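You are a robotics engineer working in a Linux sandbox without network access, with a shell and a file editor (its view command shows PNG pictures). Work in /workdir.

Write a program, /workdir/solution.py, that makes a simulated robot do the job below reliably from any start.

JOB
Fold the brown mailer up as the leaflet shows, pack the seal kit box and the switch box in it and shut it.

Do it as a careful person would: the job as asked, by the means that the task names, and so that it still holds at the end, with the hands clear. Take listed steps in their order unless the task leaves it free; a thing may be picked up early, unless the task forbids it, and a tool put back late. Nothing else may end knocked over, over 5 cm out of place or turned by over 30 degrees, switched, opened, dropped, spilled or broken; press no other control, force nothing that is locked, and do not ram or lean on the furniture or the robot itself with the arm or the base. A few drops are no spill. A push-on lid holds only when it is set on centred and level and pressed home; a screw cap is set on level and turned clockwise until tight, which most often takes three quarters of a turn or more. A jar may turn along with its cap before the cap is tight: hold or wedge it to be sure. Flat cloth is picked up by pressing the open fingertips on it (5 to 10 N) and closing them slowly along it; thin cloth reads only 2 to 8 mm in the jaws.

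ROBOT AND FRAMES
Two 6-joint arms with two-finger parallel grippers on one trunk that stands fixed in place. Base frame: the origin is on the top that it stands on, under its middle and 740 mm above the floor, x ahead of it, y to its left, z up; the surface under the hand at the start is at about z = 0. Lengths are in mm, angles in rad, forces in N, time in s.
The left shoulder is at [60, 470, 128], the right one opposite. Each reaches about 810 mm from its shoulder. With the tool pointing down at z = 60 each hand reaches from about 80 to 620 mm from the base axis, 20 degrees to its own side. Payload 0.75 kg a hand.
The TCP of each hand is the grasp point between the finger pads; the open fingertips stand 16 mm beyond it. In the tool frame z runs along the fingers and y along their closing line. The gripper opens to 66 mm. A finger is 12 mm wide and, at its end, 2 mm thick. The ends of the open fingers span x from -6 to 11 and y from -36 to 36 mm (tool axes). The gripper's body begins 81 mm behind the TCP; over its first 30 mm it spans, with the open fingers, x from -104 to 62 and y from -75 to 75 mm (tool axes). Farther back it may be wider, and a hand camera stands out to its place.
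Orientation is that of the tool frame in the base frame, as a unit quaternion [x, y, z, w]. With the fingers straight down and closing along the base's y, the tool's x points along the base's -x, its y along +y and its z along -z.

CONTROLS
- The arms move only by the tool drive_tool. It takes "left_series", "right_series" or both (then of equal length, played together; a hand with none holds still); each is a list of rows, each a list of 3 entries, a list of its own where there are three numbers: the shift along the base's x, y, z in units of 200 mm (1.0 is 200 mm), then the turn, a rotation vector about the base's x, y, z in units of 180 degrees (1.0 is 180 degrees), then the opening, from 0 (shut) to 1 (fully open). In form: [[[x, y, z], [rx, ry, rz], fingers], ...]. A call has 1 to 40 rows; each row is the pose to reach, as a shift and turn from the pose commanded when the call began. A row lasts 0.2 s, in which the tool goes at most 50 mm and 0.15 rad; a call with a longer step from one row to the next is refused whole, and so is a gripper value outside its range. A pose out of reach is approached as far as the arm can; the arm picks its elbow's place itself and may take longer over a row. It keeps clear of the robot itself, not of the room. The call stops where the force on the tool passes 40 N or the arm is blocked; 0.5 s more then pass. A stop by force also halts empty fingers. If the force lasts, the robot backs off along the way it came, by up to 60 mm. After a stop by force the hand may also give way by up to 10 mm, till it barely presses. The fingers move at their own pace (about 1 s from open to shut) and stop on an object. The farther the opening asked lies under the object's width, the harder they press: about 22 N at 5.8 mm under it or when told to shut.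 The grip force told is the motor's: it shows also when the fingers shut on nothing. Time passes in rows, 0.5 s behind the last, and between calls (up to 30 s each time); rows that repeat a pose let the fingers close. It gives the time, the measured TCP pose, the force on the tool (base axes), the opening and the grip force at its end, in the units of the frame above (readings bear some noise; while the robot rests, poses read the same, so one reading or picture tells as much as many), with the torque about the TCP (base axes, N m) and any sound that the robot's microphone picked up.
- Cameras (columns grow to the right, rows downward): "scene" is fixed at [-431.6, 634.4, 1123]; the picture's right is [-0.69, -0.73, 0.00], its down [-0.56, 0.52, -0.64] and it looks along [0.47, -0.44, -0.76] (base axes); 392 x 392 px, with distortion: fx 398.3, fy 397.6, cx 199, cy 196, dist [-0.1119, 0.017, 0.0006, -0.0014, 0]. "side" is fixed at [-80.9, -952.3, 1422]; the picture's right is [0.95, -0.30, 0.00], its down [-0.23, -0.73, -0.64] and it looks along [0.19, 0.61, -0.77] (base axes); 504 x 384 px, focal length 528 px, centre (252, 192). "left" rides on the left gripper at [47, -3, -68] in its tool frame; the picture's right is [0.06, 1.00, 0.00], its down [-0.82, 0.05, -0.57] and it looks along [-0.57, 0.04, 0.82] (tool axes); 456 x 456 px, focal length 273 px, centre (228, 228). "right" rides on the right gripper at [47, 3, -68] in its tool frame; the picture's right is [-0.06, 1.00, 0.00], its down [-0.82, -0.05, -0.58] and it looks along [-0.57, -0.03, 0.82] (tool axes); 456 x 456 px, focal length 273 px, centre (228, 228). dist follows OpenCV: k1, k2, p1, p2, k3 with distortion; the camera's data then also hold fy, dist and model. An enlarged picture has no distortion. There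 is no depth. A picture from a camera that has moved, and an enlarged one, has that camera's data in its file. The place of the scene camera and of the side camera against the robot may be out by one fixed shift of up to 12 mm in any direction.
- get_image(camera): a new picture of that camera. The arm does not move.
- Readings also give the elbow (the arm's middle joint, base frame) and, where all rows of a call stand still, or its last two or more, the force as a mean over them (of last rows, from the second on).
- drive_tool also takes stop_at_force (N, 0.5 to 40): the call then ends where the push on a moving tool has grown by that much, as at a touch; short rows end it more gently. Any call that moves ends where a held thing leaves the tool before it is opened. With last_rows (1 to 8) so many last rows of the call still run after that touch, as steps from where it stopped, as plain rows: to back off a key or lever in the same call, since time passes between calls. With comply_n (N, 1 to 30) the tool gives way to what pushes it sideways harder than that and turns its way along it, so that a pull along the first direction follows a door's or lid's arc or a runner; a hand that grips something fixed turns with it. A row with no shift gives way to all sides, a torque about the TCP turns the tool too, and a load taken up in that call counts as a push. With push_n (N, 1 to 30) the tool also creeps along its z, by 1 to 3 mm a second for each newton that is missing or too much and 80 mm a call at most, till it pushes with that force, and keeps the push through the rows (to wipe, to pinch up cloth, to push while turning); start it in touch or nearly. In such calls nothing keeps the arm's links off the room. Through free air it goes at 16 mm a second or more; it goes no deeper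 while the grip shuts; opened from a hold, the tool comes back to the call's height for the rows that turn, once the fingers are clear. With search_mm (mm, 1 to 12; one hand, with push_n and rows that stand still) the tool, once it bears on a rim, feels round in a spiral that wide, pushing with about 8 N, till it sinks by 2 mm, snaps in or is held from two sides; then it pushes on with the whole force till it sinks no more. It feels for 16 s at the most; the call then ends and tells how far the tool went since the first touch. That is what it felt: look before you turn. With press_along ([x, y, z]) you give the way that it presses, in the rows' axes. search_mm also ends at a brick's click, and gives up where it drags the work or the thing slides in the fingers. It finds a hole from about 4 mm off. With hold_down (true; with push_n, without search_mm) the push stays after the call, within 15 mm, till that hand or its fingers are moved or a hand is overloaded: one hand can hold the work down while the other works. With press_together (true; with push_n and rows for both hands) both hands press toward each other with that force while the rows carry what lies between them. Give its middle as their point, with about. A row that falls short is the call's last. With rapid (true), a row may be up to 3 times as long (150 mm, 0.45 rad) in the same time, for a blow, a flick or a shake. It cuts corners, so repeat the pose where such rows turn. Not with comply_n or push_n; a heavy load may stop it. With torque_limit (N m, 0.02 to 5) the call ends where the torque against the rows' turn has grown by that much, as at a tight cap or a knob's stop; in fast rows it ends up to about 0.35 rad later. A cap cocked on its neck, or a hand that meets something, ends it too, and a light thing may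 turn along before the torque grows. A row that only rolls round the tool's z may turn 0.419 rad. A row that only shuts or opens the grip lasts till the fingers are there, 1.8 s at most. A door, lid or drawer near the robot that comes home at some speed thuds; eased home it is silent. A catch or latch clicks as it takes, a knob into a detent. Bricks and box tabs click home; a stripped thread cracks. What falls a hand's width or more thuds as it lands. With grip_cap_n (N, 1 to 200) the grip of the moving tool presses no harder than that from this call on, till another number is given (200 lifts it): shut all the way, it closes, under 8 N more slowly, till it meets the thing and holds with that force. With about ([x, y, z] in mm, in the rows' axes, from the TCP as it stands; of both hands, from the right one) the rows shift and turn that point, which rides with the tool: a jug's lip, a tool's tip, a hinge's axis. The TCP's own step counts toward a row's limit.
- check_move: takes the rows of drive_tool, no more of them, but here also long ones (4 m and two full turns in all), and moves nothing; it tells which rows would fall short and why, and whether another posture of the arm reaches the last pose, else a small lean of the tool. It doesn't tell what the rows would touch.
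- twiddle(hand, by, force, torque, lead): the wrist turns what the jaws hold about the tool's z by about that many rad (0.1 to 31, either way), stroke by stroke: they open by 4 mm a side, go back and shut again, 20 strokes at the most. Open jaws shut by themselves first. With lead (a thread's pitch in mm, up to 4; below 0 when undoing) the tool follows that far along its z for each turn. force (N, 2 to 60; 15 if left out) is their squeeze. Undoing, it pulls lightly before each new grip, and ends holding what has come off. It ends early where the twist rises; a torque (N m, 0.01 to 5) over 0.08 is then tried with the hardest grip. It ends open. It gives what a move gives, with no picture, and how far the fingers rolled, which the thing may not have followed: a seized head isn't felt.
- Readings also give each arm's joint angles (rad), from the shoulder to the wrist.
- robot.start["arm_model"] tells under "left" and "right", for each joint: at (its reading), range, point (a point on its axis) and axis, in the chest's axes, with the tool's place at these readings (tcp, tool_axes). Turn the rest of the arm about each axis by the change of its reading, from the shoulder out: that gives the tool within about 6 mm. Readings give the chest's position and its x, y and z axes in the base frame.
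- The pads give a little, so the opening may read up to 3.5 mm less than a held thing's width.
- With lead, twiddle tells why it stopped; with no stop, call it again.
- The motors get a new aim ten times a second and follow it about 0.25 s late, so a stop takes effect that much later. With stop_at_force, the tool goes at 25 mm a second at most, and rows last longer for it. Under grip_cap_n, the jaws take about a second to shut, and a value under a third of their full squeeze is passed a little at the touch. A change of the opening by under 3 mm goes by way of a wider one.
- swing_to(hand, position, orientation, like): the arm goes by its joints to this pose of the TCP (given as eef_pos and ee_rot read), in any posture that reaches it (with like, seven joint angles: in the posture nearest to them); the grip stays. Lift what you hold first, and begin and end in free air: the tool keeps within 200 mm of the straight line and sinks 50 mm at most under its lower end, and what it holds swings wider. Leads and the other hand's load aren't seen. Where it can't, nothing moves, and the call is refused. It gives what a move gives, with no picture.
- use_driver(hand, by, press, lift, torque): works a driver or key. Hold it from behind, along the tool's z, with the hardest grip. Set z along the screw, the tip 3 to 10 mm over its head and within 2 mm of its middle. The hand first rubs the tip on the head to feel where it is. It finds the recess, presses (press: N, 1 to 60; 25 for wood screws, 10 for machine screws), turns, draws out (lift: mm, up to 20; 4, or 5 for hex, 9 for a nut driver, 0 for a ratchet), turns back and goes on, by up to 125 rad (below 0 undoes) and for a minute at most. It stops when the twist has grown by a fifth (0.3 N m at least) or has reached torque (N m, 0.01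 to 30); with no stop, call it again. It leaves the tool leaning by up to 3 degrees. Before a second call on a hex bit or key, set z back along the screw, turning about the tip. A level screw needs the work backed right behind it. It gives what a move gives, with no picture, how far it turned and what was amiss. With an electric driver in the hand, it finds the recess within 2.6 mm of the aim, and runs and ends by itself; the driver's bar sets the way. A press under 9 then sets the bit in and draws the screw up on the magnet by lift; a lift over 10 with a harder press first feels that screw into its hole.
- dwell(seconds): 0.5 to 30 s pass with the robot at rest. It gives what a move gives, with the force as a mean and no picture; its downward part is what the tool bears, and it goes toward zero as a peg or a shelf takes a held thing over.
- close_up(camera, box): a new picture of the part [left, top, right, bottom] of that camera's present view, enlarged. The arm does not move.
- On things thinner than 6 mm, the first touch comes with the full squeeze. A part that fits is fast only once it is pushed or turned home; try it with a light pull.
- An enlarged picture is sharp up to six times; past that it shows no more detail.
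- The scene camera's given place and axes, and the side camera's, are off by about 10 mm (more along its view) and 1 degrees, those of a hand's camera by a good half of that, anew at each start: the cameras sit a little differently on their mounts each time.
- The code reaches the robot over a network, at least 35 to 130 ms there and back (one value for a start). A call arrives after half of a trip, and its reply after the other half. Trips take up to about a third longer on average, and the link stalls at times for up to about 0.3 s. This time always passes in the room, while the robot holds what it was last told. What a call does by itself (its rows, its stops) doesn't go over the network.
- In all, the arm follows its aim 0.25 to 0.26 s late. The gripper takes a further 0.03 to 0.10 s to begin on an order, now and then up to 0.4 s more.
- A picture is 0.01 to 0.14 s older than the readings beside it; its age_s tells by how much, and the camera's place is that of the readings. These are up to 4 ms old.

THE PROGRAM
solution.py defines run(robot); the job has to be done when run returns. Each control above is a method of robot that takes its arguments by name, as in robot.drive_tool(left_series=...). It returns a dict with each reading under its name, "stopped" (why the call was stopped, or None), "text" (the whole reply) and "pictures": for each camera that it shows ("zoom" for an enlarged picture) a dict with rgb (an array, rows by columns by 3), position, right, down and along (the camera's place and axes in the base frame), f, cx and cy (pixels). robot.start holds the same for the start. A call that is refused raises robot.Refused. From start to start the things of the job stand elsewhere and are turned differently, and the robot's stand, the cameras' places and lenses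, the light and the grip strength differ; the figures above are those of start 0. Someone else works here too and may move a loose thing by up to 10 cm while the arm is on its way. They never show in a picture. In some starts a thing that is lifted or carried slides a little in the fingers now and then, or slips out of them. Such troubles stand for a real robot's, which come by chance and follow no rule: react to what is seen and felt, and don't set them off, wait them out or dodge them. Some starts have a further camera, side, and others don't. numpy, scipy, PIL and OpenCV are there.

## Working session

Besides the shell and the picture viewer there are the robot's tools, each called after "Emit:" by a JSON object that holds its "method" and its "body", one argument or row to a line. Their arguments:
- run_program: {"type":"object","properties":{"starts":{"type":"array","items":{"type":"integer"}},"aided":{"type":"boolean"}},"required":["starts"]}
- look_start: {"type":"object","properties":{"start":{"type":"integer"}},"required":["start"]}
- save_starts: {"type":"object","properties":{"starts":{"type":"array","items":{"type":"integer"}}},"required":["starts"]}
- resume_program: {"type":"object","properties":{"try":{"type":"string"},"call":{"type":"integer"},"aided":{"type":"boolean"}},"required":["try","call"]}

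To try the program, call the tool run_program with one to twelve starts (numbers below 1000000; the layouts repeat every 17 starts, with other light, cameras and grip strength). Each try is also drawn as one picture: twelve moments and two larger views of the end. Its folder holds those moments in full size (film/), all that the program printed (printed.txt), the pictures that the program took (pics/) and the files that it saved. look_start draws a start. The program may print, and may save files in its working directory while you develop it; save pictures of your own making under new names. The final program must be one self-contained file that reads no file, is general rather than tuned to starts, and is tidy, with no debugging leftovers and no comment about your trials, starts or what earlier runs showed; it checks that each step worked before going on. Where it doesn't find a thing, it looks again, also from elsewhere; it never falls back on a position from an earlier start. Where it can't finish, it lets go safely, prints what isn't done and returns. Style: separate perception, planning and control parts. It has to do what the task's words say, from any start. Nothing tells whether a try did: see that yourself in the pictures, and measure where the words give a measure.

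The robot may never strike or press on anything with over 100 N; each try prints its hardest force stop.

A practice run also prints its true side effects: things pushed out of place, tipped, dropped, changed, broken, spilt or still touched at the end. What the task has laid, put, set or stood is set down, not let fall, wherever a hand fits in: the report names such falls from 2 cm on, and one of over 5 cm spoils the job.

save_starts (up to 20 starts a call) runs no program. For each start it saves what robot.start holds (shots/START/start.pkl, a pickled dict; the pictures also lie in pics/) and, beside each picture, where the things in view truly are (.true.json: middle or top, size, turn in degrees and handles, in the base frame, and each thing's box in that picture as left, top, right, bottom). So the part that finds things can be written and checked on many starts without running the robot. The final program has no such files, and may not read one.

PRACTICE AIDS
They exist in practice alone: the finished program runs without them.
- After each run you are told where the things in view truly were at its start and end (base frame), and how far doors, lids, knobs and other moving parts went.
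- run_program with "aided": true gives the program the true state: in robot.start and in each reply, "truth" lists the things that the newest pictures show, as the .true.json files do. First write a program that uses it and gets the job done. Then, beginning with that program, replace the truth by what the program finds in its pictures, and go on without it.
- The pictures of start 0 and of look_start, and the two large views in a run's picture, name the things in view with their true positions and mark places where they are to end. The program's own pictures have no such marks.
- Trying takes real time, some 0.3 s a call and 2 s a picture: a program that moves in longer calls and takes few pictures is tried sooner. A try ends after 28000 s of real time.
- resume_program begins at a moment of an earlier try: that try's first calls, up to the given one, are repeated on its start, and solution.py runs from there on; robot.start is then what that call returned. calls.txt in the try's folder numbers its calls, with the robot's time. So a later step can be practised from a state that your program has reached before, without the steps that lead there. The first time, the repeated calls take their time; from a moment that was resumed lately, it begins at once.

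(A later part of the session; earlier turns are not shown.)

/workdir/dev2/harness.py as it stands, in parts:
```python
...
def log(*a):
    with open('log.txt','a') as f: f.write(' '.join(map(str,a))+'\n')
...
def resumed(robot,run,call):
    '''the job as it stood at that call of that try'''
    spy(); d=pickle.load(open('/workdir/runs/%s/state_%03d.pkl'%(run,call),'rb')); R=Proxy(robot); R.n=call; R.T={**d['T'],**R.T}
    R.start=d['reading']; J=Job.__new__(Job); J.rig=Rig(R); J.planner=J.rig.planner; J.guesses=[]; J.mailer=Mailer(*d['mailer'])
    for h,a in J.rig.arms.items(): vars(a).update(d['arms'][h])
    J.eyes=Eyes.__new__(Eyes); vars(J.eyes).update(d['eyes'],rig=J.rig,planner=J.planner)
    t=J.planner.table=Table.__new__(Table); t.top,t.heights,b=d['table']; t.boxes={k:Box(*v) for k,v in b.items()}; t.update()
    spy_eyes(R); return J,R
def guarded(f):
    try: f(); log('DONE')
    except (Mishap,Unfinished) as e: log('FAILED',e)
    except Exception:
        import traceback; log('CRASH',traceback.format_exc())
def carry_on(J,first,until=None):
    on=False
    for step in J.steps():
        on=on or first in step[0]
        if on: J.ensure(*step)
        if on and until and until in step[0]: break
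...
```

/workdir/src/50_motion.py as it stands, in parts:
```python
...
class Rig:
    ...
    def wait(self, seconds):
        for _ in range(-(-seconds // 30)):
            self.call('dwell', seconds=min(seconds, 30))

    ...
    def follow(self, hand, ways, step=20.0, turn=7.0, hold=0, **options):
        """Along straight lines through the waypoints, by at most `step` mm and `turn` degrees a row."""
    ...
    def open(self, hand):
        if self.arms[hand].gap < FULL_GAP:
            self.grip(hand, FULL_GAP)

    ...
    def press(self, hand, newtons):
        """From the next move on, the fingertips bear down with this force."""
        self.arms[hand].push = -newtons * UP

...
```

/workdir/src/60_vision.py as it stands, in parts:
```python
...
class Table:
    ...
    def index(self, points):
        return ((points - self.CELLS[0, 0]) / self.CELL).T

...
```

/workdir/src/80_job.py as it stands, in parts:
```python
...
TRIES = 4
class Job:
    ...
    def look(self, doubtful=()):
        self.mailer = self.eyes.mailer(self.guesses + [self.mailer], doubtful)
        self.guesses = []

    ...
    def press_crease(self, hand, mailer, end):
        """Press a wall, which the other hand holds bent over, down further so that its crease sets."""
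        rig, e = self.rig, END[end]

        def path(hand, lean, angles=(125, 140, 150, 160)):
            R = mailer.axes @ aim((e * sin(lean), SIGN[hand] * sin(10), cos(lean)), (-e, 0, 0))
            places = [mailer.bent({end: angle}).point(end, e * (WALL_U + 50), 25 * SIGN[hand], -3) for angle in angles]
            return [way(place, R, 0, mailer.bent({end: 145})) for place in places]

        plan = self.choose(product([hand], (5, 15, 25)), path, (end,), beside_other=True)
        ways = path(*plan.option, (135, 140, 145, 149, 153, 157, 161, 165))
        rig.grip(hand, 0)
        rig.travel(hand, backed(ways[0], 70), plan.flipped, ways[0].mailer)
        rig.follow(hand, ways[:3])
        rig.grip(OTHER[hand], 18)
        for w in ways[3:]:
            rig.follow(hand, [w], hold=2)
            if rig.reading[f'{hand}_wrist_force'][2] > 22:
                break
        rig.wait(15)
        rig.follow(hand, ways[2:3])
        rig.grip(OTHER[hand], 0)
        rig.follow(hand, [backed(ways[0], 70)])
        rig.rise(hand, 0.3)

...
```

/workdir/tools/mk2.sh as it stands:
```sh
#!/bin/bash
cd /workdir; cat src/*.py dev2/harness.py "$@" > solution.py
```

Emit:
{"method": "run_program", "body": {
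  "starts": [0,5],
  "aided": true
}}

```text
start 0: the program ran to its end; ended at 171 s after 167 calls; force stops 0; side effects: none; picture: runs/033_start0/film.png
truly, at the start (base frame, mm): brown mailer middle [143.0, 189.0, 2.0], turned -117.0 degrees; seal kit box middle [547.0, -54.0, 10.0], turned -113.0 degrees; brown mailer inside top [146.0, 187.0, 3.0], turned -117.0 degrees; switch box middle [108.0, -165.0, 11.0], turned 169.0 degrees; brown mailer right lid wing middle [260.0, 1.0, 2.0], turned to 0.0 degrees (shut 90.0, open 0.0); brown mailer tuck flap middle [391.0, 60.0, 2.0], turned to -0.0 degrees (shut 90.0, open 0.0); brown mailer lid middle [311.0, 101.0, 2.0], turned to -0.0 degrees (shut 90.0, open 0.0); brown mailer right back ear middle [170.0, 37.0, 2.0], turned to 0.0 degrees (shut 90.0, open 0.0); mailer leaflet middle [557.0, 275.0, 133.0], turned -80.0 degrees; brown mailer back wall middle [228.0, 145.0, 2.0], turned to -0.0 degrees (shut 90.0, open 0.0); brown mailer left lid wing middle [363.0, 201.0, 2.0], turned to 0.0 degrees (shut 90.0, open 0.0); brown mailer left inner wall middle [238.0, 372.0, 2.0], turned to 0.0 degrees (shut 90.0, open 0.0); brown mailer left back ear middle [283.0, 254.0, 2.0], turned to 0.0 degrees (shut 90.0, open 0.0); brown mailer left wall top middle [221.0, 340.0, 2.0], turned to 0.0 degrees (shut 90.0, open 0.0); brown mailer left outer wall middle [204.0, 306.0, 2.0], turned to 0.0 degrees (shut 90.0, open 0.0); brown mailer right outer wall middle [82.0, 71.0, 2.0], turned to 0.0 degrees (shut 90.0, open 0.0)
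truly, at the end (base frame, mm): brown mailer middle [143.0, 189.0, 2.0], turned -117.0 degrees; seal kit box middle [547.0, -54.0, 10.0], turned -113.0 degrees; brown mailer inside top [146.0, 187.0, 3.0], turned -117.0 degrees; switch box middle [327.0, -341.0, 11.0], turned 180.0 degrees; brown mailer right back ear middle [170.0, 37.0, 2.0], turned to 0.0 degrees (shut 90.0, open 0.0); brown mailer right lid wing middle [260.0, 1.0, 2.0], turned to 0.0 degrees (shut 90.0, open 0.0); brown mailer left wall top middle [221.0, 340.0, 2.0], turned to 0.0 degrees (shut 90.0, open 0.0); brown mailer left inner wall middle [238.0, 372.0, 2.0], turned to 0.0 degrees (shut 90.0, open 0.0); brown mailer left front ear middle [116.0, 341.0, 2.0], turned to -0.0 degrees (shut 90.0, open 0.0); brown mailer left outer wall middle [204.0, 306.0, 2.0], turned to 0.0 degrees (shut 90.0, open 0.0); brown mailer right inner wall middle [48.0, 5.0, 2.0], turned to 0.0 degrees (shut 90.0, open 0.0); brown mailer right wall top middle [65.0, 38.0, 2.0], turned to 0.0 degrees (shut 90.0, open 0.0); brown mailer right outer wall middle [82.0, 71.0, 2.0], turned to 0.0 degrees (shut 90.0, open 0.0); brown mailer left back ear middle [283.0, 254.0, 2.0], turned to 0.0 degrees (shut 90.0, open 0.0); brown mailer back wall middle [228.0, 145.0, 2.0], turned to -0.0 degrees (shut 90.0, open 0.0); brown mailer front wall middle [58.0, 233.0, 2.0], turned to 0.0 degrees (shut 90.0, open 0.0)
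truly, parts that move: brown mailer right lid wing turns from 90 (shut) to 0 (open) degrees: 0 at the start, 0 to 0 on the way, 0 at the end; brown mailer tuck flap turns from 90 (shut) to 0 (open) degrees: -0 at the start, -0 to -0 on the way, -0 at the end; brown mailer lid turns from 90 (shut) to 0 (open) degrees: -0 at the start, -0 to -0 on the way, -0 at the end; brown mailer right back ear turns from 90 (shut) to 0 (open) degrees: 0 at the start, 0 to 0 on the way, 0 at the end; brown mailer back wall turns from 90 (shut) to 0 (open) degrees: -0 at the start, -0 to -0 on the way, -0 at the end; brown mailer left lid wing turns from 90 (shut) to 0 (open) degrees: 0 at the start, 0 to 0 on the way, 0 at the end; brown mailer left inner wall turns from 90 (shut) to 0 (open) degrees: 0 at the start, 0 to 0 on the way, 0 at the end; brown mailer left back ear turns from 90 (shut) to 0 (open) degrees: 0 at the start, 0 to 0 on the way, 0 at the end

start 5: the program ran to its end; ended at 445 s after 299 calls; force stops 0; side effects: none; picture: runs/033_start5/film.png
truly, at the start (base frame, mm): brown mailer middle [125.0, 182.0, 2.0], turned -101.0 degrees; seal kit box middle [406.0, -217.0, 10.0], turned -101.0 degrees; brown mailer inside top [129.0, 181.0, 3.0], turned -101.0 degrees; switch box middle [340.0, -40.0, 11.0], turned -179.0 degrees; brown mailer right lid wing middle [291.0, 35.0, 2.0], turned to 0.0 degrees (shut 90.0, open 0.0); brown mailer right back ear middle [195.0, 43.0, 2.0], turned to 0.0 degrees (shut 90.0, open 0.0); brown mailer tuck flap middle [400.0, 129.0, 2.0], turned to -0.0 degrees (shut 90.0, open 0.0); brown mailer lid middle [311.0, 146.0, 2.0], turned to -0.0 degrees (shut 90.0, open 0.0); brown mailer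 left lid wing middle [333.0, 256.0, 2.0], turned to 0.0 degrees (shut 90.0, open 0.0); brown mailer back wall middle [219.0, 164.0, 2.0], turned to -0.0 degrees (shut 90.0, open 0.0); brown mailer left back ear middle [241.0, 284.0, 2.0], turned to 0.0 degrees (shut 90.0, open 0.0); brown mailer right inner wall middle [86.0, -21.0, 2.0], turned to 0.0 degrees (shut 90.0, open 0.0); mailer leaflet middle [555.0, 252.0, 133.0], turned -84.0 degrees; brown mailer right wall top middle [93.0, 15.0, 2.0], turned to 0.0 degrees (shut 90.0, open 0.0); brown mailer right outer wall middle [100.0, 51.0, 2.0], turned to 0.0 degrees (shut 90.0, open 0.0); brown mailer left outer wall middle [150.0, 312.0, 2.0], turned to 0.0 degrees (shut 90.0, open 0.0)
truly, at the end (base frame, mm): brown mailer middle [295.0, -1.0, 2.0], turned -97.0 degrees; seal kit box middle [450.0, -279.0, 10.0], turned -180.0 degrees; brown mailer inside top [299.0, -1.0, 3.0], turned -97.0 degrees; switch box middle [348.0, -399.0, 11.0], turned 180.0 degrees; brown mailer right lid wing middle [379.0, -124.0, 125.0], turned to 0.4 degrees (shut 90.0, open 0.0); brown mailer tuck flap middle [417.0, -15.0, 211.0], turned to 0.0 degrees (shut 90.0, open 0.0); brown mailer left lid wing middle [405.0, 100.0, 125.0], turned to 0.2 degrees (shut 90.0, open 0.0); brown mailer lid middle [392.0, -12.0, 124.0], turned to 0.0 degrees (shut 90.0, open 0.0); brown mailer left front ear middle [241.0, 128.0, 34.0], turned to -10.1 degrees (shut 90.0, open 0.0); brown mailer right front ear middle [219.0, -116.0, 34.0], turned to 3.0 degrees (shut 90.0, open 0.0); brown mailer right back ear middle [351.0, -131.0, 33.0], turned to -0.8 degrees (shut 90.0, open 0.0); brown mailer left back ear middle [378.0, 113.0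, 33.0], turned to 2.8 degrees (shut 90.0, open 0.0); brown mailer right inner wall middle [271.0, -206.0, 4.0], turned to 0.8 degrees (shut 90.0, open 0.0); brown mailer right wall top middle [275.0, -170.0, 2.0], turned to 1.0 degrees (shut 90.0, open 0.0); brown mailer right outer wall middle [280.0, -133.0, 2.0], turned to 0.5 degrees (shut 90.0, open 0.0); brown mailer left wall top middle [314.0, 168.0, 2.0], turned to 0.4 degrees (shut 90.0, open 0.0)
truly, parts that move: brown mailer right lid wing turns from 90 (shut) to 0 (open) degrees: 0 at the start, 0 to 0.4 on the way, 0.4 at the end; brown mailer right back ear turns from 90 (shut) to 0 (open) degrees: 0 at the start, -11.7 to 0.5 on the way, -0.8 at the end; brown mailer tuck flap turns from 90 (shut) to 0 (open) degrees: -0 at the start, -0 to -0 on the way, 0 at the end; brown mailer lid turns from 90 (shut) to 0 (open) degrees: -0 at the start, -0 to 1.1 on the way, 0 at the end; brown mailer left lid wing turns from 90 (shut) to 0 (open) degrees: 0 at the start, 0 to 0.3 on the way, 0.2 at the end; brown mailer back wall turns from 90 (shut) to 0 (open) degrees: -0 at the start, -0 to 141.6 on the way, 73.6 at the end; brown mailer left back ear turns from 90 (shut) to 0 (open) degrees: 0 at the start, -14.7 to 53.7 on the way, 2.8 at the end; brown mailer right inner wall turns from 90 (shut) to 0 (open) degrees: 0 at the start, -0.4 to 0.8 on the way, 0.8 at the end
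```

```bash
cd /workdir; for s in 0 5; do echo == $s; grep -v '^[0-9]' runs/033_start$s/log.txt | cut -c1-200;  grep -E ' (ba|fr)=1[0-9][0-9]' -A1 runs/033_start$s/log.txt | cut -c1-120; done
```

```text
== 0
{'bk': [(84, 35), (86, 128)], 'fk': [(87, 70), (87, 143)], 'hold': 'A'}
  calibrated M(146,188,-27)  | d(3.6,-0.5,0.0)  ['scene', 'side'] 5s [array([-0.3,  0.1, -0.3,  1.3, -0.9, -1.2]), array([-0.6, -0.4,  0.4,  1.8, -1.4, -1.1])]
  box seal kit box (550,-55,67) d(3.5,-1.0,0.0)
  box switch box (112,-165,170) d(4.5,0.0,0.5)
#### clear seal kit box at call 131
#### clear switch box at call 131
  plan ('right', 0)  31 {} 0.0s
  box switch box (112,-166,170) d(3.5,-0.5,0.5)
  box switch box (331,-342,-0) d(4.0,-1.0,-0.5)
#### raising the back wall at call 144
  plan ('left', 32, 1)  -100 {'reach': -100} 0.2s
raising the back wall: no hand has room for this
  look M(146,188,-27) li=-3 | d(3.2,-0.4,-0.1)  share 0.89 1.1s
#### raising the back wall at call 155
  plan ('left', 32, 1)  -100 {'reach': -100} 0.2s
raising the back wall: no hand has room for this
  look M(147,188,-28) li=-4 | d(3.6,-0.4,-0.1) li=-4/0 share 0.88 1.1s
#### raising the back wall at call 161
  plan ('left', 32, 1)  -100 {'reach': -100} 0.2s
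raising the back wall: no hand has room for this
  look M(147,188,-28) li=-4 ri=-2 | d(3.7,-0.4,-0.1) li=-4/0 share 0.89 1.1s
FAILED raising the back wall
== 5
{'bk': [(84, 35), (86, 128)], 'fk': [(87, 70), (87, 143)], 'hold': 'A'}
  calibrated M(131,181,-11)  | d(5.6,-1.0,-0.2)  ['scene', 'side'] 5s [array([ 0.4, -0.5, -0.1,  0. , -1.8, -1.5]), array([-0.6,  0. , -0.4,  0.5,  0.8, -0.4])]
  box seal kit box (408,-220,80) d(2.5,-3.5,0.5)
  box switch box (344,-42,0) d(4.5,-2.5,-0.5)
#### clear seal kit box at call 135
  plan ('right', 180)  31 {} 0.0s
  box seal kit box (408,-220,78) d(2.5,-3.0,-0.5)
  box seal kit box (451,-283,0) d(1.0,-4.0,0.5)
#### clear switch box at call 148
  plan ('right', 180)  31 {} 0.0s
  box switch box (344,-42,1) d(4.5,-2.5,0.0)
  box switch box (349,-402,0) d(1.0,-2.5,0.0)
#### raising the back wall at call 161
  plan ('left', 40, -1)  -2 {'things': 0, 'left wing': 5, 'table': 8} 0.2s
#### lifting the left back ear at call 161
  plan ('left', -1)  27 {} 0.0s
  look M(127,169,-12) lbe=23 | d(5.6,-0.9,-0.3)  share 0.87 0.6s
  plan ('left', 32, 1) flip 0 {'things': 1, 'table': 10, 'shoulder': 10} 0.2s
  plan ('right', 25)  6 {'lid': 6} 0.0s
  look M(275,2,-6) ba=83 ro=2 ri=-4 | d(4.1,-1.6,-0.3)  share 0.83 1.7s
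#### raising the front wall at call 229
  plan ('right', 40, 1) flip -5 {'right wing': -2, 'joints': 2, 'wrist': 7, 'shoulder': 8, 'table': 14} 0.2s
#### lifting the right front ear at call 229
  plan ('right', -1)  23 {} 0.0s
  look M(277,12,-7) ba=80 lbe=2 rfe=19 ro=2 ri=-4 | d(3.9,-2.1,-0.4) ri=-4/-0 share 0.83 0.7s
  plan ('right', 40, 1) flip -5 {'right wing': -1, 'joints': 0, 'wrist': 6, 'mast': 6, 'shoulder': 10, 'table': 14} 0.2s
  plan ('left', 15)  26 {} 0.1s
  look M(298,-3,-7) ba=76 li=-3 tu=-3 fr=86 lw=-2 lfe=-3 rw=-3 rbe=-2 rfe=3 ro=3 ri=-2 | d(3.6,-2.0,-0.4) lfe=-3/-10 share 0.80 1.6s
DONE
199 256s dr l e5/1 F[ 2 -2 1] g2.1/33 M(278,-3,0) ba=139 lbe=-14 tilt2 z4
  plan ('right', 25)  6 {'lid': 6} 0.0s
--
203 264s dr l e5/1 F[ 1 -2 -2] g17.8/0 M(269,-1,-2) ba=130 lbe=-6 rbe=-0
204 265s dr r e6/1 F[5 6 2] g0.4/26 M(268,-1,-2) 
205 266s dr r e7/1 F[5 4 1] g0.4/25 M(268,-1,-2) ba=134 lbe=-8
206 268s dr r e9/1 F[5 5 3] g0.4/26 M(268,-1,-2) ba=136
207 269s dr r e11/1 F[4 1 4] g0.4/26 M(267,-1,-2) 
208 270s dr r e12/2 F[4 2 9] g0.4/26 M(267,-1,-2) ba=139 lbe=-11 rbe=-6
209 286s dw M(267,-1,-2) ba=142 lbe=-14 rbe=-12
210 286s dr r e3/1 F[-3 -5 2] g0.4/26 M(266,-1,-2) ba=127 lbe=-5 rbe=-1
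211 288s dr l e6/1 F[ 1 -1 1] g2.0/33 M(265,1,-6) ba=139 fr=3 lbe=-12 rbe=-6 tilt3 z5
212 289s dr r e2/0 F[-6 -5 -1] g0.4/26 M(265,1,-6)  tilt3 z5
--
270 388s dr r e3/2 F[-4 -3 4] g2.1/33 M(287,11,-0) fr=139 lfe=-3 rfe=-14
  plan ('left', 15)  26 {} 0.1s
--
274 396s dr r e2/0 F[-2 -1 2] g17.9/0 M(289,10,-0) fr=138 lfe=-6 rfe=-8
275 397s dr l e4/1 F[-2 4 5] g0.0/24 M(290,10,-0) 
--
278 401s dr l e10/2 F[-3 0 10] g0.0/24 M(294,8,-0) fr=142 lfe=-10
279 402s dr l e11/2 F[-3 1 11] g0.0/24 M(294,8,-0) fr=144 lfe=-14 rfe=-16
280 418s dw M(294,8,-0) fr=146 lfe=-23 rfe=-24
281 418s dr l e2/0 F[-1 1 -1] g0.0/25 M(297,8,-1) fr=130 lfe=-9 rfe=-7
282 420s dr r e2/0 F[0 0 1] g2.1/33 M(299,5,-4) fr=140 rfe=-13 tilt2 z3
283 422s dr l e1/0 F[-1 1 -3] g0.0/24 M(299,5,-4)  tilt2 z3
```

```bash
cd /workdir; ls runs/033_start5/state*; python - <<'E'
p='src/80_job.py'; s=open(p).read()
old=s[s.index("        for w in ways[3:]:\n            rig.follow(hand, [w], hold=2)"):s.index("        rig.follow(hand, ways[2:3])")]
s=s.replace(old,"""        for w, newtons in zip(ways[3:], (8, 14, 19, 24, 28)):
            rig.press(hand, newtons)
            rig.follow(hand, [w], hold=6)
            if rig.reading[f'{hand}_wrist_force'][2] > 27:
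                break
        rig.wait(15)
        rig.press(hand, 0)
""")
open(p,'w').write(s)
E
cat > dev2/x3.py <<'E'
def run(robot):
    global V,TRIES; TRIES=2
    V=dict(bk=[(84,35),(86,128)],fk=[(87,70),(87,143)],hold='A'); log(V)
    J,R=resumed(robot,'033_start5',161)
    def f():
        J.look(); carry_on(J,'raising the back','raising the front')
    guarded(f)
E
tools/mk2.sh dev2/x3.py; sed -n '158,164p' runs/033_start5/calls.txt | cut -c1-150; grep -n '^16[0-2] \|^15[89] ' runs/033_start5/log.txt | cut -c1-100
```

```text
runs/033_start5/state_161.pkl
runs/033_start5/state_229.pkl
158 182.9 s drive_tool
159 184.2 s swing_to
160 185.4 s dwell
161 185.5 s get_image
162 187.8 s swing_to
163 188.8 s drive_tool
164 189.8 s drive_tool
118:158 183s dr r e2/0 F[ 1 -1 -2] g66.1/0 M(125,182,-11) 
119:159 184s sw r e2/1 F[ 0 0 -2] g66.1/0 M(125,182,-11) 
120:160 185s dw M(125,182,-11) 
126:162 188s sw l e1/0 F[ 1 -1 1] g66.1/0 M(125,181,-11) 
```

Emit:
{"method": "resume_program", "body": {
  "try": "033_start5",
  "call": 161,
  "aided": true
}}

```text
start 5: the program ran to its end; ended at 384 s after 121 calls; force stops 0; side effects: none; picture: runs/034_start5/film.png
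truly, at the start (base frame, mm): brown mailer middle [125.0, 182.0, 2.0], turned -101.0 degrees; seal kit box middle [406.0, -217.0, 10.0], turned -101.0 degrees; brown mailer inside top [129.0, 181.0, 3.0], turned -101.0 degrees; switch box middle [340.0, -40.0, 11.0], turned -179.0 degrees; brown mailer right lid wing middle [291.0, 35.0, 2.0], turned to 0.0 degrees (shut 90.0, open 0.0); brown mailer right back ear middle [195.0, 43.0, 2.0], turned to 0.0 degrees (shut 90.0, open 0.0); brown mailer tuck flap middle [400.0, 129.0, 2.0], turned to -0.0 degrees (shut 90.0, open 0.0); brown mailer lid middle [311.0, 146.0, 2.0], turned to -0.0 degrees (shut 90.0, open 0.0); brown mailer left lid wing middle [333.0, 256.0, 2.0], turned to 0.0 degrees (shut 90.0, open 0.0); brown mailer back wall middle [219.0, 164.0, 2.0], turned to -0.0 degrees (shut 90.0, open 0.0); brown mailer left back ear middle [241.0, 284.0, 2.0], turned to 0.0 degrees (shut 90.0, open 0.0); brown mailer right inner wall middle [86.0, -21.0, 2.0], turned to 0.0 degrees (shut 90.0, open 0.0); mailer leaflet middle [555.0, 252.0, 133.0], turned -84.0 degrees; brown mailer right wall top middle [93.0, 15.0, 2.0], turned to 0.0 degrees (shut 90.0, open 0.0); brown mailer right outer wall middle [100.0, 51.0, 2.0], turned to 0.0 degrees (shut 90.0, open 0.0); brown mailer left outer wall middle [150.0, 312.0, 2.0], turned to 0.0 degrees (shut 90.0, open 0.0)
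truly, at the end (base frame, mm): brown mailer middle [268.0, 22.0, 2.0], turned -102.0 degrees; seal kit box middle [450.0, -279.0, 10.0], turned -180.0 degrees; brown mailer inside top [272.0, 21.0, 3.0], turned -102.0 degrees; switch box middle [348.0, -399.0, 11.0], turned 180.0 degrees; brown mailer right lid wing middle [313.0, -103.0, 130.0], turned to 0.2 degrees (shut 90.0, open 0.0); brown mailer tuck flap middle [342.0, 6.0, 219.0], turned to 0.0 degrees (shut 90.0, open 0.0); brown mailer left lid wing middle [360.0, 117.0, 130.0], turned to 0.2 degrees (shut 90.0, open 0.0); brown mailer lid middle [336.0, 7.0, 129.0], turned to 1.0 degrees (shut 90.0, open 0.0); brown mailer right back ear middle [312.0, -112.0, 34.0], turned to -14.1 degrees (shut 90.0, open 0.0); brown mailer left front ear middle [201.0, 161.0, 2.0], turned to 1.1 degrees (shut 90.0, open 0.0); brown mailer right wall top middle [233.0, -144.0, 2.0], turned to -0.0 degrees (shut 90.0, open 0.0); brown mailer right inner wall middle [225.0, -180.0, 2.0], turned to -0.0 degrees (shut 90.0, open 0.0); brown mailer right outer wall middle [240.0, -108.0, 2.0], turned to 0.2 degrees (shut 90.0, open 0.0); brown mailer right front ear middle [151.0, -77.0, 12.0], turned to 21.6 degrees (shut 90.0, open 0.0); brown mailer left back ear middle [355.0, 129.0, 34.0], turned to 1.9 degrees (shut 90.0, open 0.0); brown mailer left wall top middle [303.0, 188.0, 2.0], turned to 0.5 degrees (shut 90.0, open 0.0)
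truly, parts that move: brown mailer right lid wing turns from 90 (shut) to 0 (open) degrees: 0 at the start, 0 to 0.3 on the way, 0.2 at the end; brown mailer right back ear turns from 90 (shut) to 0 (open) degrees: 0 at the start, -30.9 to 0.3 on the way, -14.1 at the end; brown mailer tuck flap turns from 90 (shut) to 0 (open) degrees: -0 at the start, -0 to -0 on the way, 0 at the end; brown mailer lid turns from 90 (shut) to 0 (open) degrees: -0 at the start, -0 to 2.1 on the way, 1 at the end; brown mailer left lid wing turns from 90 (shut) to 0 (open) degrees: 0 at the start, 0 to 0.2 on the way, 0.2 at the end; brown mailer back wall turns from 90 (shut) to 0 (open) degrees: -0 at the start, -0 to 148.7 on the way, 85.6 at the end; brown mailer left back ear turns from 90 (shut) to 0 (open) degrees: 0 at the start, -31.9 to 59.9 on the way, 1.9 at the end; brown mailer right inner wall turns from 90 (shut) to 0 (open) degrees: 0 at the start, 0 to 0 on the way, -0 at the end
```

```bash
cd /workdir; d=$(ls -d runs/034*); echo $d; grep -v '^[0-9]' $d/log.txt | cut -c1-200;  grep -E ' (ba|fr)=1[0-9][0-9]' -A1 $d/log.txt | cut -c1-120
```

```text
runs/034_start5
{'bk': [(84, 35), (86, 128)], 'fk': [(87, 70), (87, 143)], 'hold': 'A'}
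  look M(131,180,-11)  | d(5.4,-1.2,-0.2)  share 0.86 0.3s
#### raising the back wall at call 169
  plan ('left', 40, -1)  -2 {'things': 1, 'left wing': 5, 'table': 8} 0.2s
#### lifting the left back ear at call 169
  plan ('left', -1)  27 {} 0.0s
  look M(128,174,-11) lbe=25 | d(5.4,-1.0,-0.4)  share 0.86 0.5s
  plan ('left', 32, 1) flip -0 {'things': 1, 'table': 10, 'shoulder': 10} 0.2s
  plan ('right', 25)  6 {'lid': 6} 0.0s
  look M(267,11,-10) ba=89 ri=-3 | d(4.1,-1.8,-0.3) rbe=-0/-14 share 0.76 1.3s
#### raising the front wall at call 236
  plan ('right', 32, 1) flip -8 {'joints': -5, 'right wing': 1, 'mast': 3, 'shoulder': 6, 'table': 10, 'wrist': 12} 0.2s
#### lifting the right front ear at call 236
  plan ('right', -1)  19 {} 0.0s
  look M(272,20,-12) ba=86 rfe=20 ro=3 ri=-5 | d(4.0,-1.6,-0.4) rbe=1/-14 ri=-5/-0 share 0.77 0.6s
  plan ('right', 32, 1) flip -15 {'mast': -14, 'joints': -6, 'right wing': 4, 'shoulder': 7, 'table': 10, 'wrist': 13} 0.2s
raising the front wall: no hand has room for this
  look M(272,20,-12) ba=86 rfe=20 ro=3 ri=-5 | d(3.9,-1.7,-0.4) rbe=1/-14 ri=-5/-0 share 0.76 1.0s
#### raising the front wall at call 276
  plan ('right', 32, 1) flip -15 {'mast': -14, 'joints': -6, 'right wing': 4, 'shoulder': 7, 'table': 10, 'wrist': 13} 0.2s
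raising the front wall: no hand has room for this
  look M(272,20,-12) ba=86 rfe=20 ro=3 ri=-5 | d(4.0,-1.4,-0.4) rbe=1/-14 ri=-5/-0 share 0.77 1.0s
FAILED raising the front wall
206 259s dr l e5/1 F[ 3 -1 1] g2.0/33 M(277,-1,-1) ba=139 lbe=-14 tilt2 z4
  plan ('right', 25)  6 {'lid': 6} 0.0s
--
210 266s dr l e3/0 F[ 2 -2 -2] g18.0/0 M(267,0,-3) ba=128 fr=1 lbe=-4 rbe=-0
211 268s dr r e3/1 F[2 1 6] g0.0/26 M(266,0,-3) ba=136 lbe=-8 rbe=-2
212 270s dr r e6/1 F[2 3 8] g0.0/26 M(266,0,-3) ba=139 lbe=-10 rbe=-6
213 272s dr r e7/2 F[ 4 3 13] g0.0/26 M(266,0,-3) ba=142 lbe=-15 rbe=-12
214 274s dr r e7/2 F[ 4 4 17] g0.0/25 M(266,0,-3) ba=145 lbe=-21 rbe=-20
215 276s dr r e7/2 F[ 3 4 20] g0.0/25 M(266,0,-3) ba=148 lbe=-28 rbe=-26
216 292s dw M(266,-0,-3) lbe=-32 rbe=-31
217 293s dr r e10/1 F[-2 -2 -2] g0.0/26 M(253,3,-4) ba=109 lbe=-4 rbe=-14
218 299s dr l e5/1 F[ 1 -1 0] g2.3/11 M(261,6,-8) ba=139 fr=2 lbe=-11 tilt3 z4
219 300s dr r e2/0 F[-6 -5 -1] g0.0/26 M(261,6,-8)  tilt3 z4
```

```bash
cd /workdir; ls runs | tail -14; ls runs/029* | head -20; grep -n -i 'prise\|flap' runs/029*/log.txt | head; 
```

```text
030_start3
030_start4
030_start5
030_start8
031_start4
032_start0
032_start1
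032_start3
032_start4
032_start5
032_start8
033_start0
033_start5
034_start5
runs/029_start11:
calls.txt
ck_back.pkl
ck_e1.pkl
ck_e2.pkl
ck_e3.pkl
ck_e4.pkl
ck_front.pkl
ck_park.pkl
ck_s1.pkl
film
film.png
log.txt
look_006.pkl
look_048.pkl
look_076.pkl
look_104.pkl
look_130.pkl
look_147.pkl
look_164.pkl
```

```bash
cd /workdir; for s in 11 4 8; do echo == $s; awk '/inner/ && /plan|####|ck/ {p=1} p' runs/029_start$s/log.txt | head -0; grep -n 'li=' runs/029_start$s/log.txt | head -3 | cut -c1-150; done; n=$(grep -n ' li=[1-9][0-9]' runs/029_start4/log.txt | head -1 | cut -d: -f1); sed -n "$((n-8)),$((n+14))p" runs/029_start4/log.txt | cut -c1-150
```

```text
== 11
64:64 294s dr l e4/6 F[-4 2 0] g1.8/33 M(269,-1,-9) ba=96 lbe=6 lfe=1 lo=2 lt=3 li=2 tilt7 z19
202:207 940s dr l e9/1 F[0 5 1] g40.5/2 M(249,2,-19) lt=15 li=35
203:208 941s dr l e5/1 F[-2 6 3] g40.5/2 M(249,2,-19) li=40
== 4
== 8sed: invalid option -- '8'
Usage: sed [OPTION]... {script-only-if-no-other-script} [input-file]...

  -n, --quiet, --silent
                 suppress automatic printing of pattern space
      --debug
                 annotate program execution
  -e script, --expression=script
                 add the script to the commands to be executed
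  -f script-file, --file=script-file
                 add the contents of script-file to the commands to be executed
  --follow-symlinks
                 follow symlinks when processing in place
  -i[SUFFIX], --in-place[=SUFFIX]
                 edit files in place (makes backup if SUFFIX supplied)
  -l N, --line-length=N
                 specify the desired line-wrap length for the 'l' command
  --posix
                 disable all GNU extensions.
  -E, -r, --regexp-extended
                 use extended regular expressions in the script
                 (for portability use POSIX -E).
  -s, --separate
                 consider files as separate rather than as a single,
                 continuous long stream.
      --sandbox
                 operate in sandbox mode (disable e/r/w commands).
  -u, --unbuffered
                 load minimal amounts of data from the input files and flush
                 the output buffers more often
  -z, --null-data
                 separate lines by NUL characters
      --help     display this help and exit
      --version  output version information and exit

If no -e, --expression, -f, or --file option is given, then the first
non-option argument is taken as the sed script to interpret.  All
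remaining arguments are names of input files; if no input files are
specified, then the standard input is read.

GNU sed home page: <https://www.gnu.org/software/sed/>.
General help using GNU software: <https://www.gnu.org/gethelp/>.
```

```bash
cd /workdir; sed -n '195,216p' runs/029_start11/log.txt | cut -c1-140
```

```text
200 924s dr r e1/0 F[ 1 2 19] g0.0/25 M(249,2,-18) 
201 926s dr l e12/1 F[ 1 0 -1] g40.0/0 M(249,2,-18) 
202 928s sw l e2/0 F[ 3 -5 1] g40.0/0 M(249,2,-18) 
203 930s sw l e1/0 F[ 4 -2 0] g40.0/0 M(249,2,-18) 
204 931s sw l e2/0 F[ 0 -1 2] g40.0/0 M(249,2,-18) 
205 933s dr l e0/0 F[ 0 -1 2] g40.0/0 M(249,2,-18) 
206 935s dr l e6/1 F[-3 10 11] g40.5/2 M(249,2,-18) 
207 940s dr l e9/1 F[0 5 1] g40.5/2 M(249,2,-19) lt=15 li=35
208 941s dr l e5/1 F[-2 6 3] g40.5/2 M(249,2,-19) li=40
209 945s dr l e1/0 F[-3 5 -1] g39.9/0 M(249,2,-19) 
210 950s dw M(249,2,-19) 
211 953s dr l e2/0 F[ 4 -4 0] g40.1/0 M(249,2,-19) lt=0 li=17
212 956s dr l e1/0 F[1 0 1] g66.0/0 M(249,2,-19) 
213 958s dr l e3/0 F[ 1 4 -4] g66.0/0 M(249,2,-19) lo=13 lt=12 li=38
216 960s dr l e8/1 F[-3 15 14] g65.2/0 M(250,1,-19) fr=72 lfe=70 lo=37 lt=28 li=88
219 962s dr l e23/3 F[-9 15 28] g64.2/0 M(250,0,-19) ba=78 fr=75 lbe=124 lfe=128 lo=57 lt=95 li=18
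222 964s dr l e0/0 F[0 2 7] g65.7/0 M(250,-0,-20) ba=81 fr=77 lbe=134 lfe=136 lo=60 lt=86 li=28 MISHAP stopped in row 5 (left hand): the for
FAILED stopped in row 5 (left hand): the force on the tool passed its limit at 42 N (the readings are from after the stop); the commanded po
```

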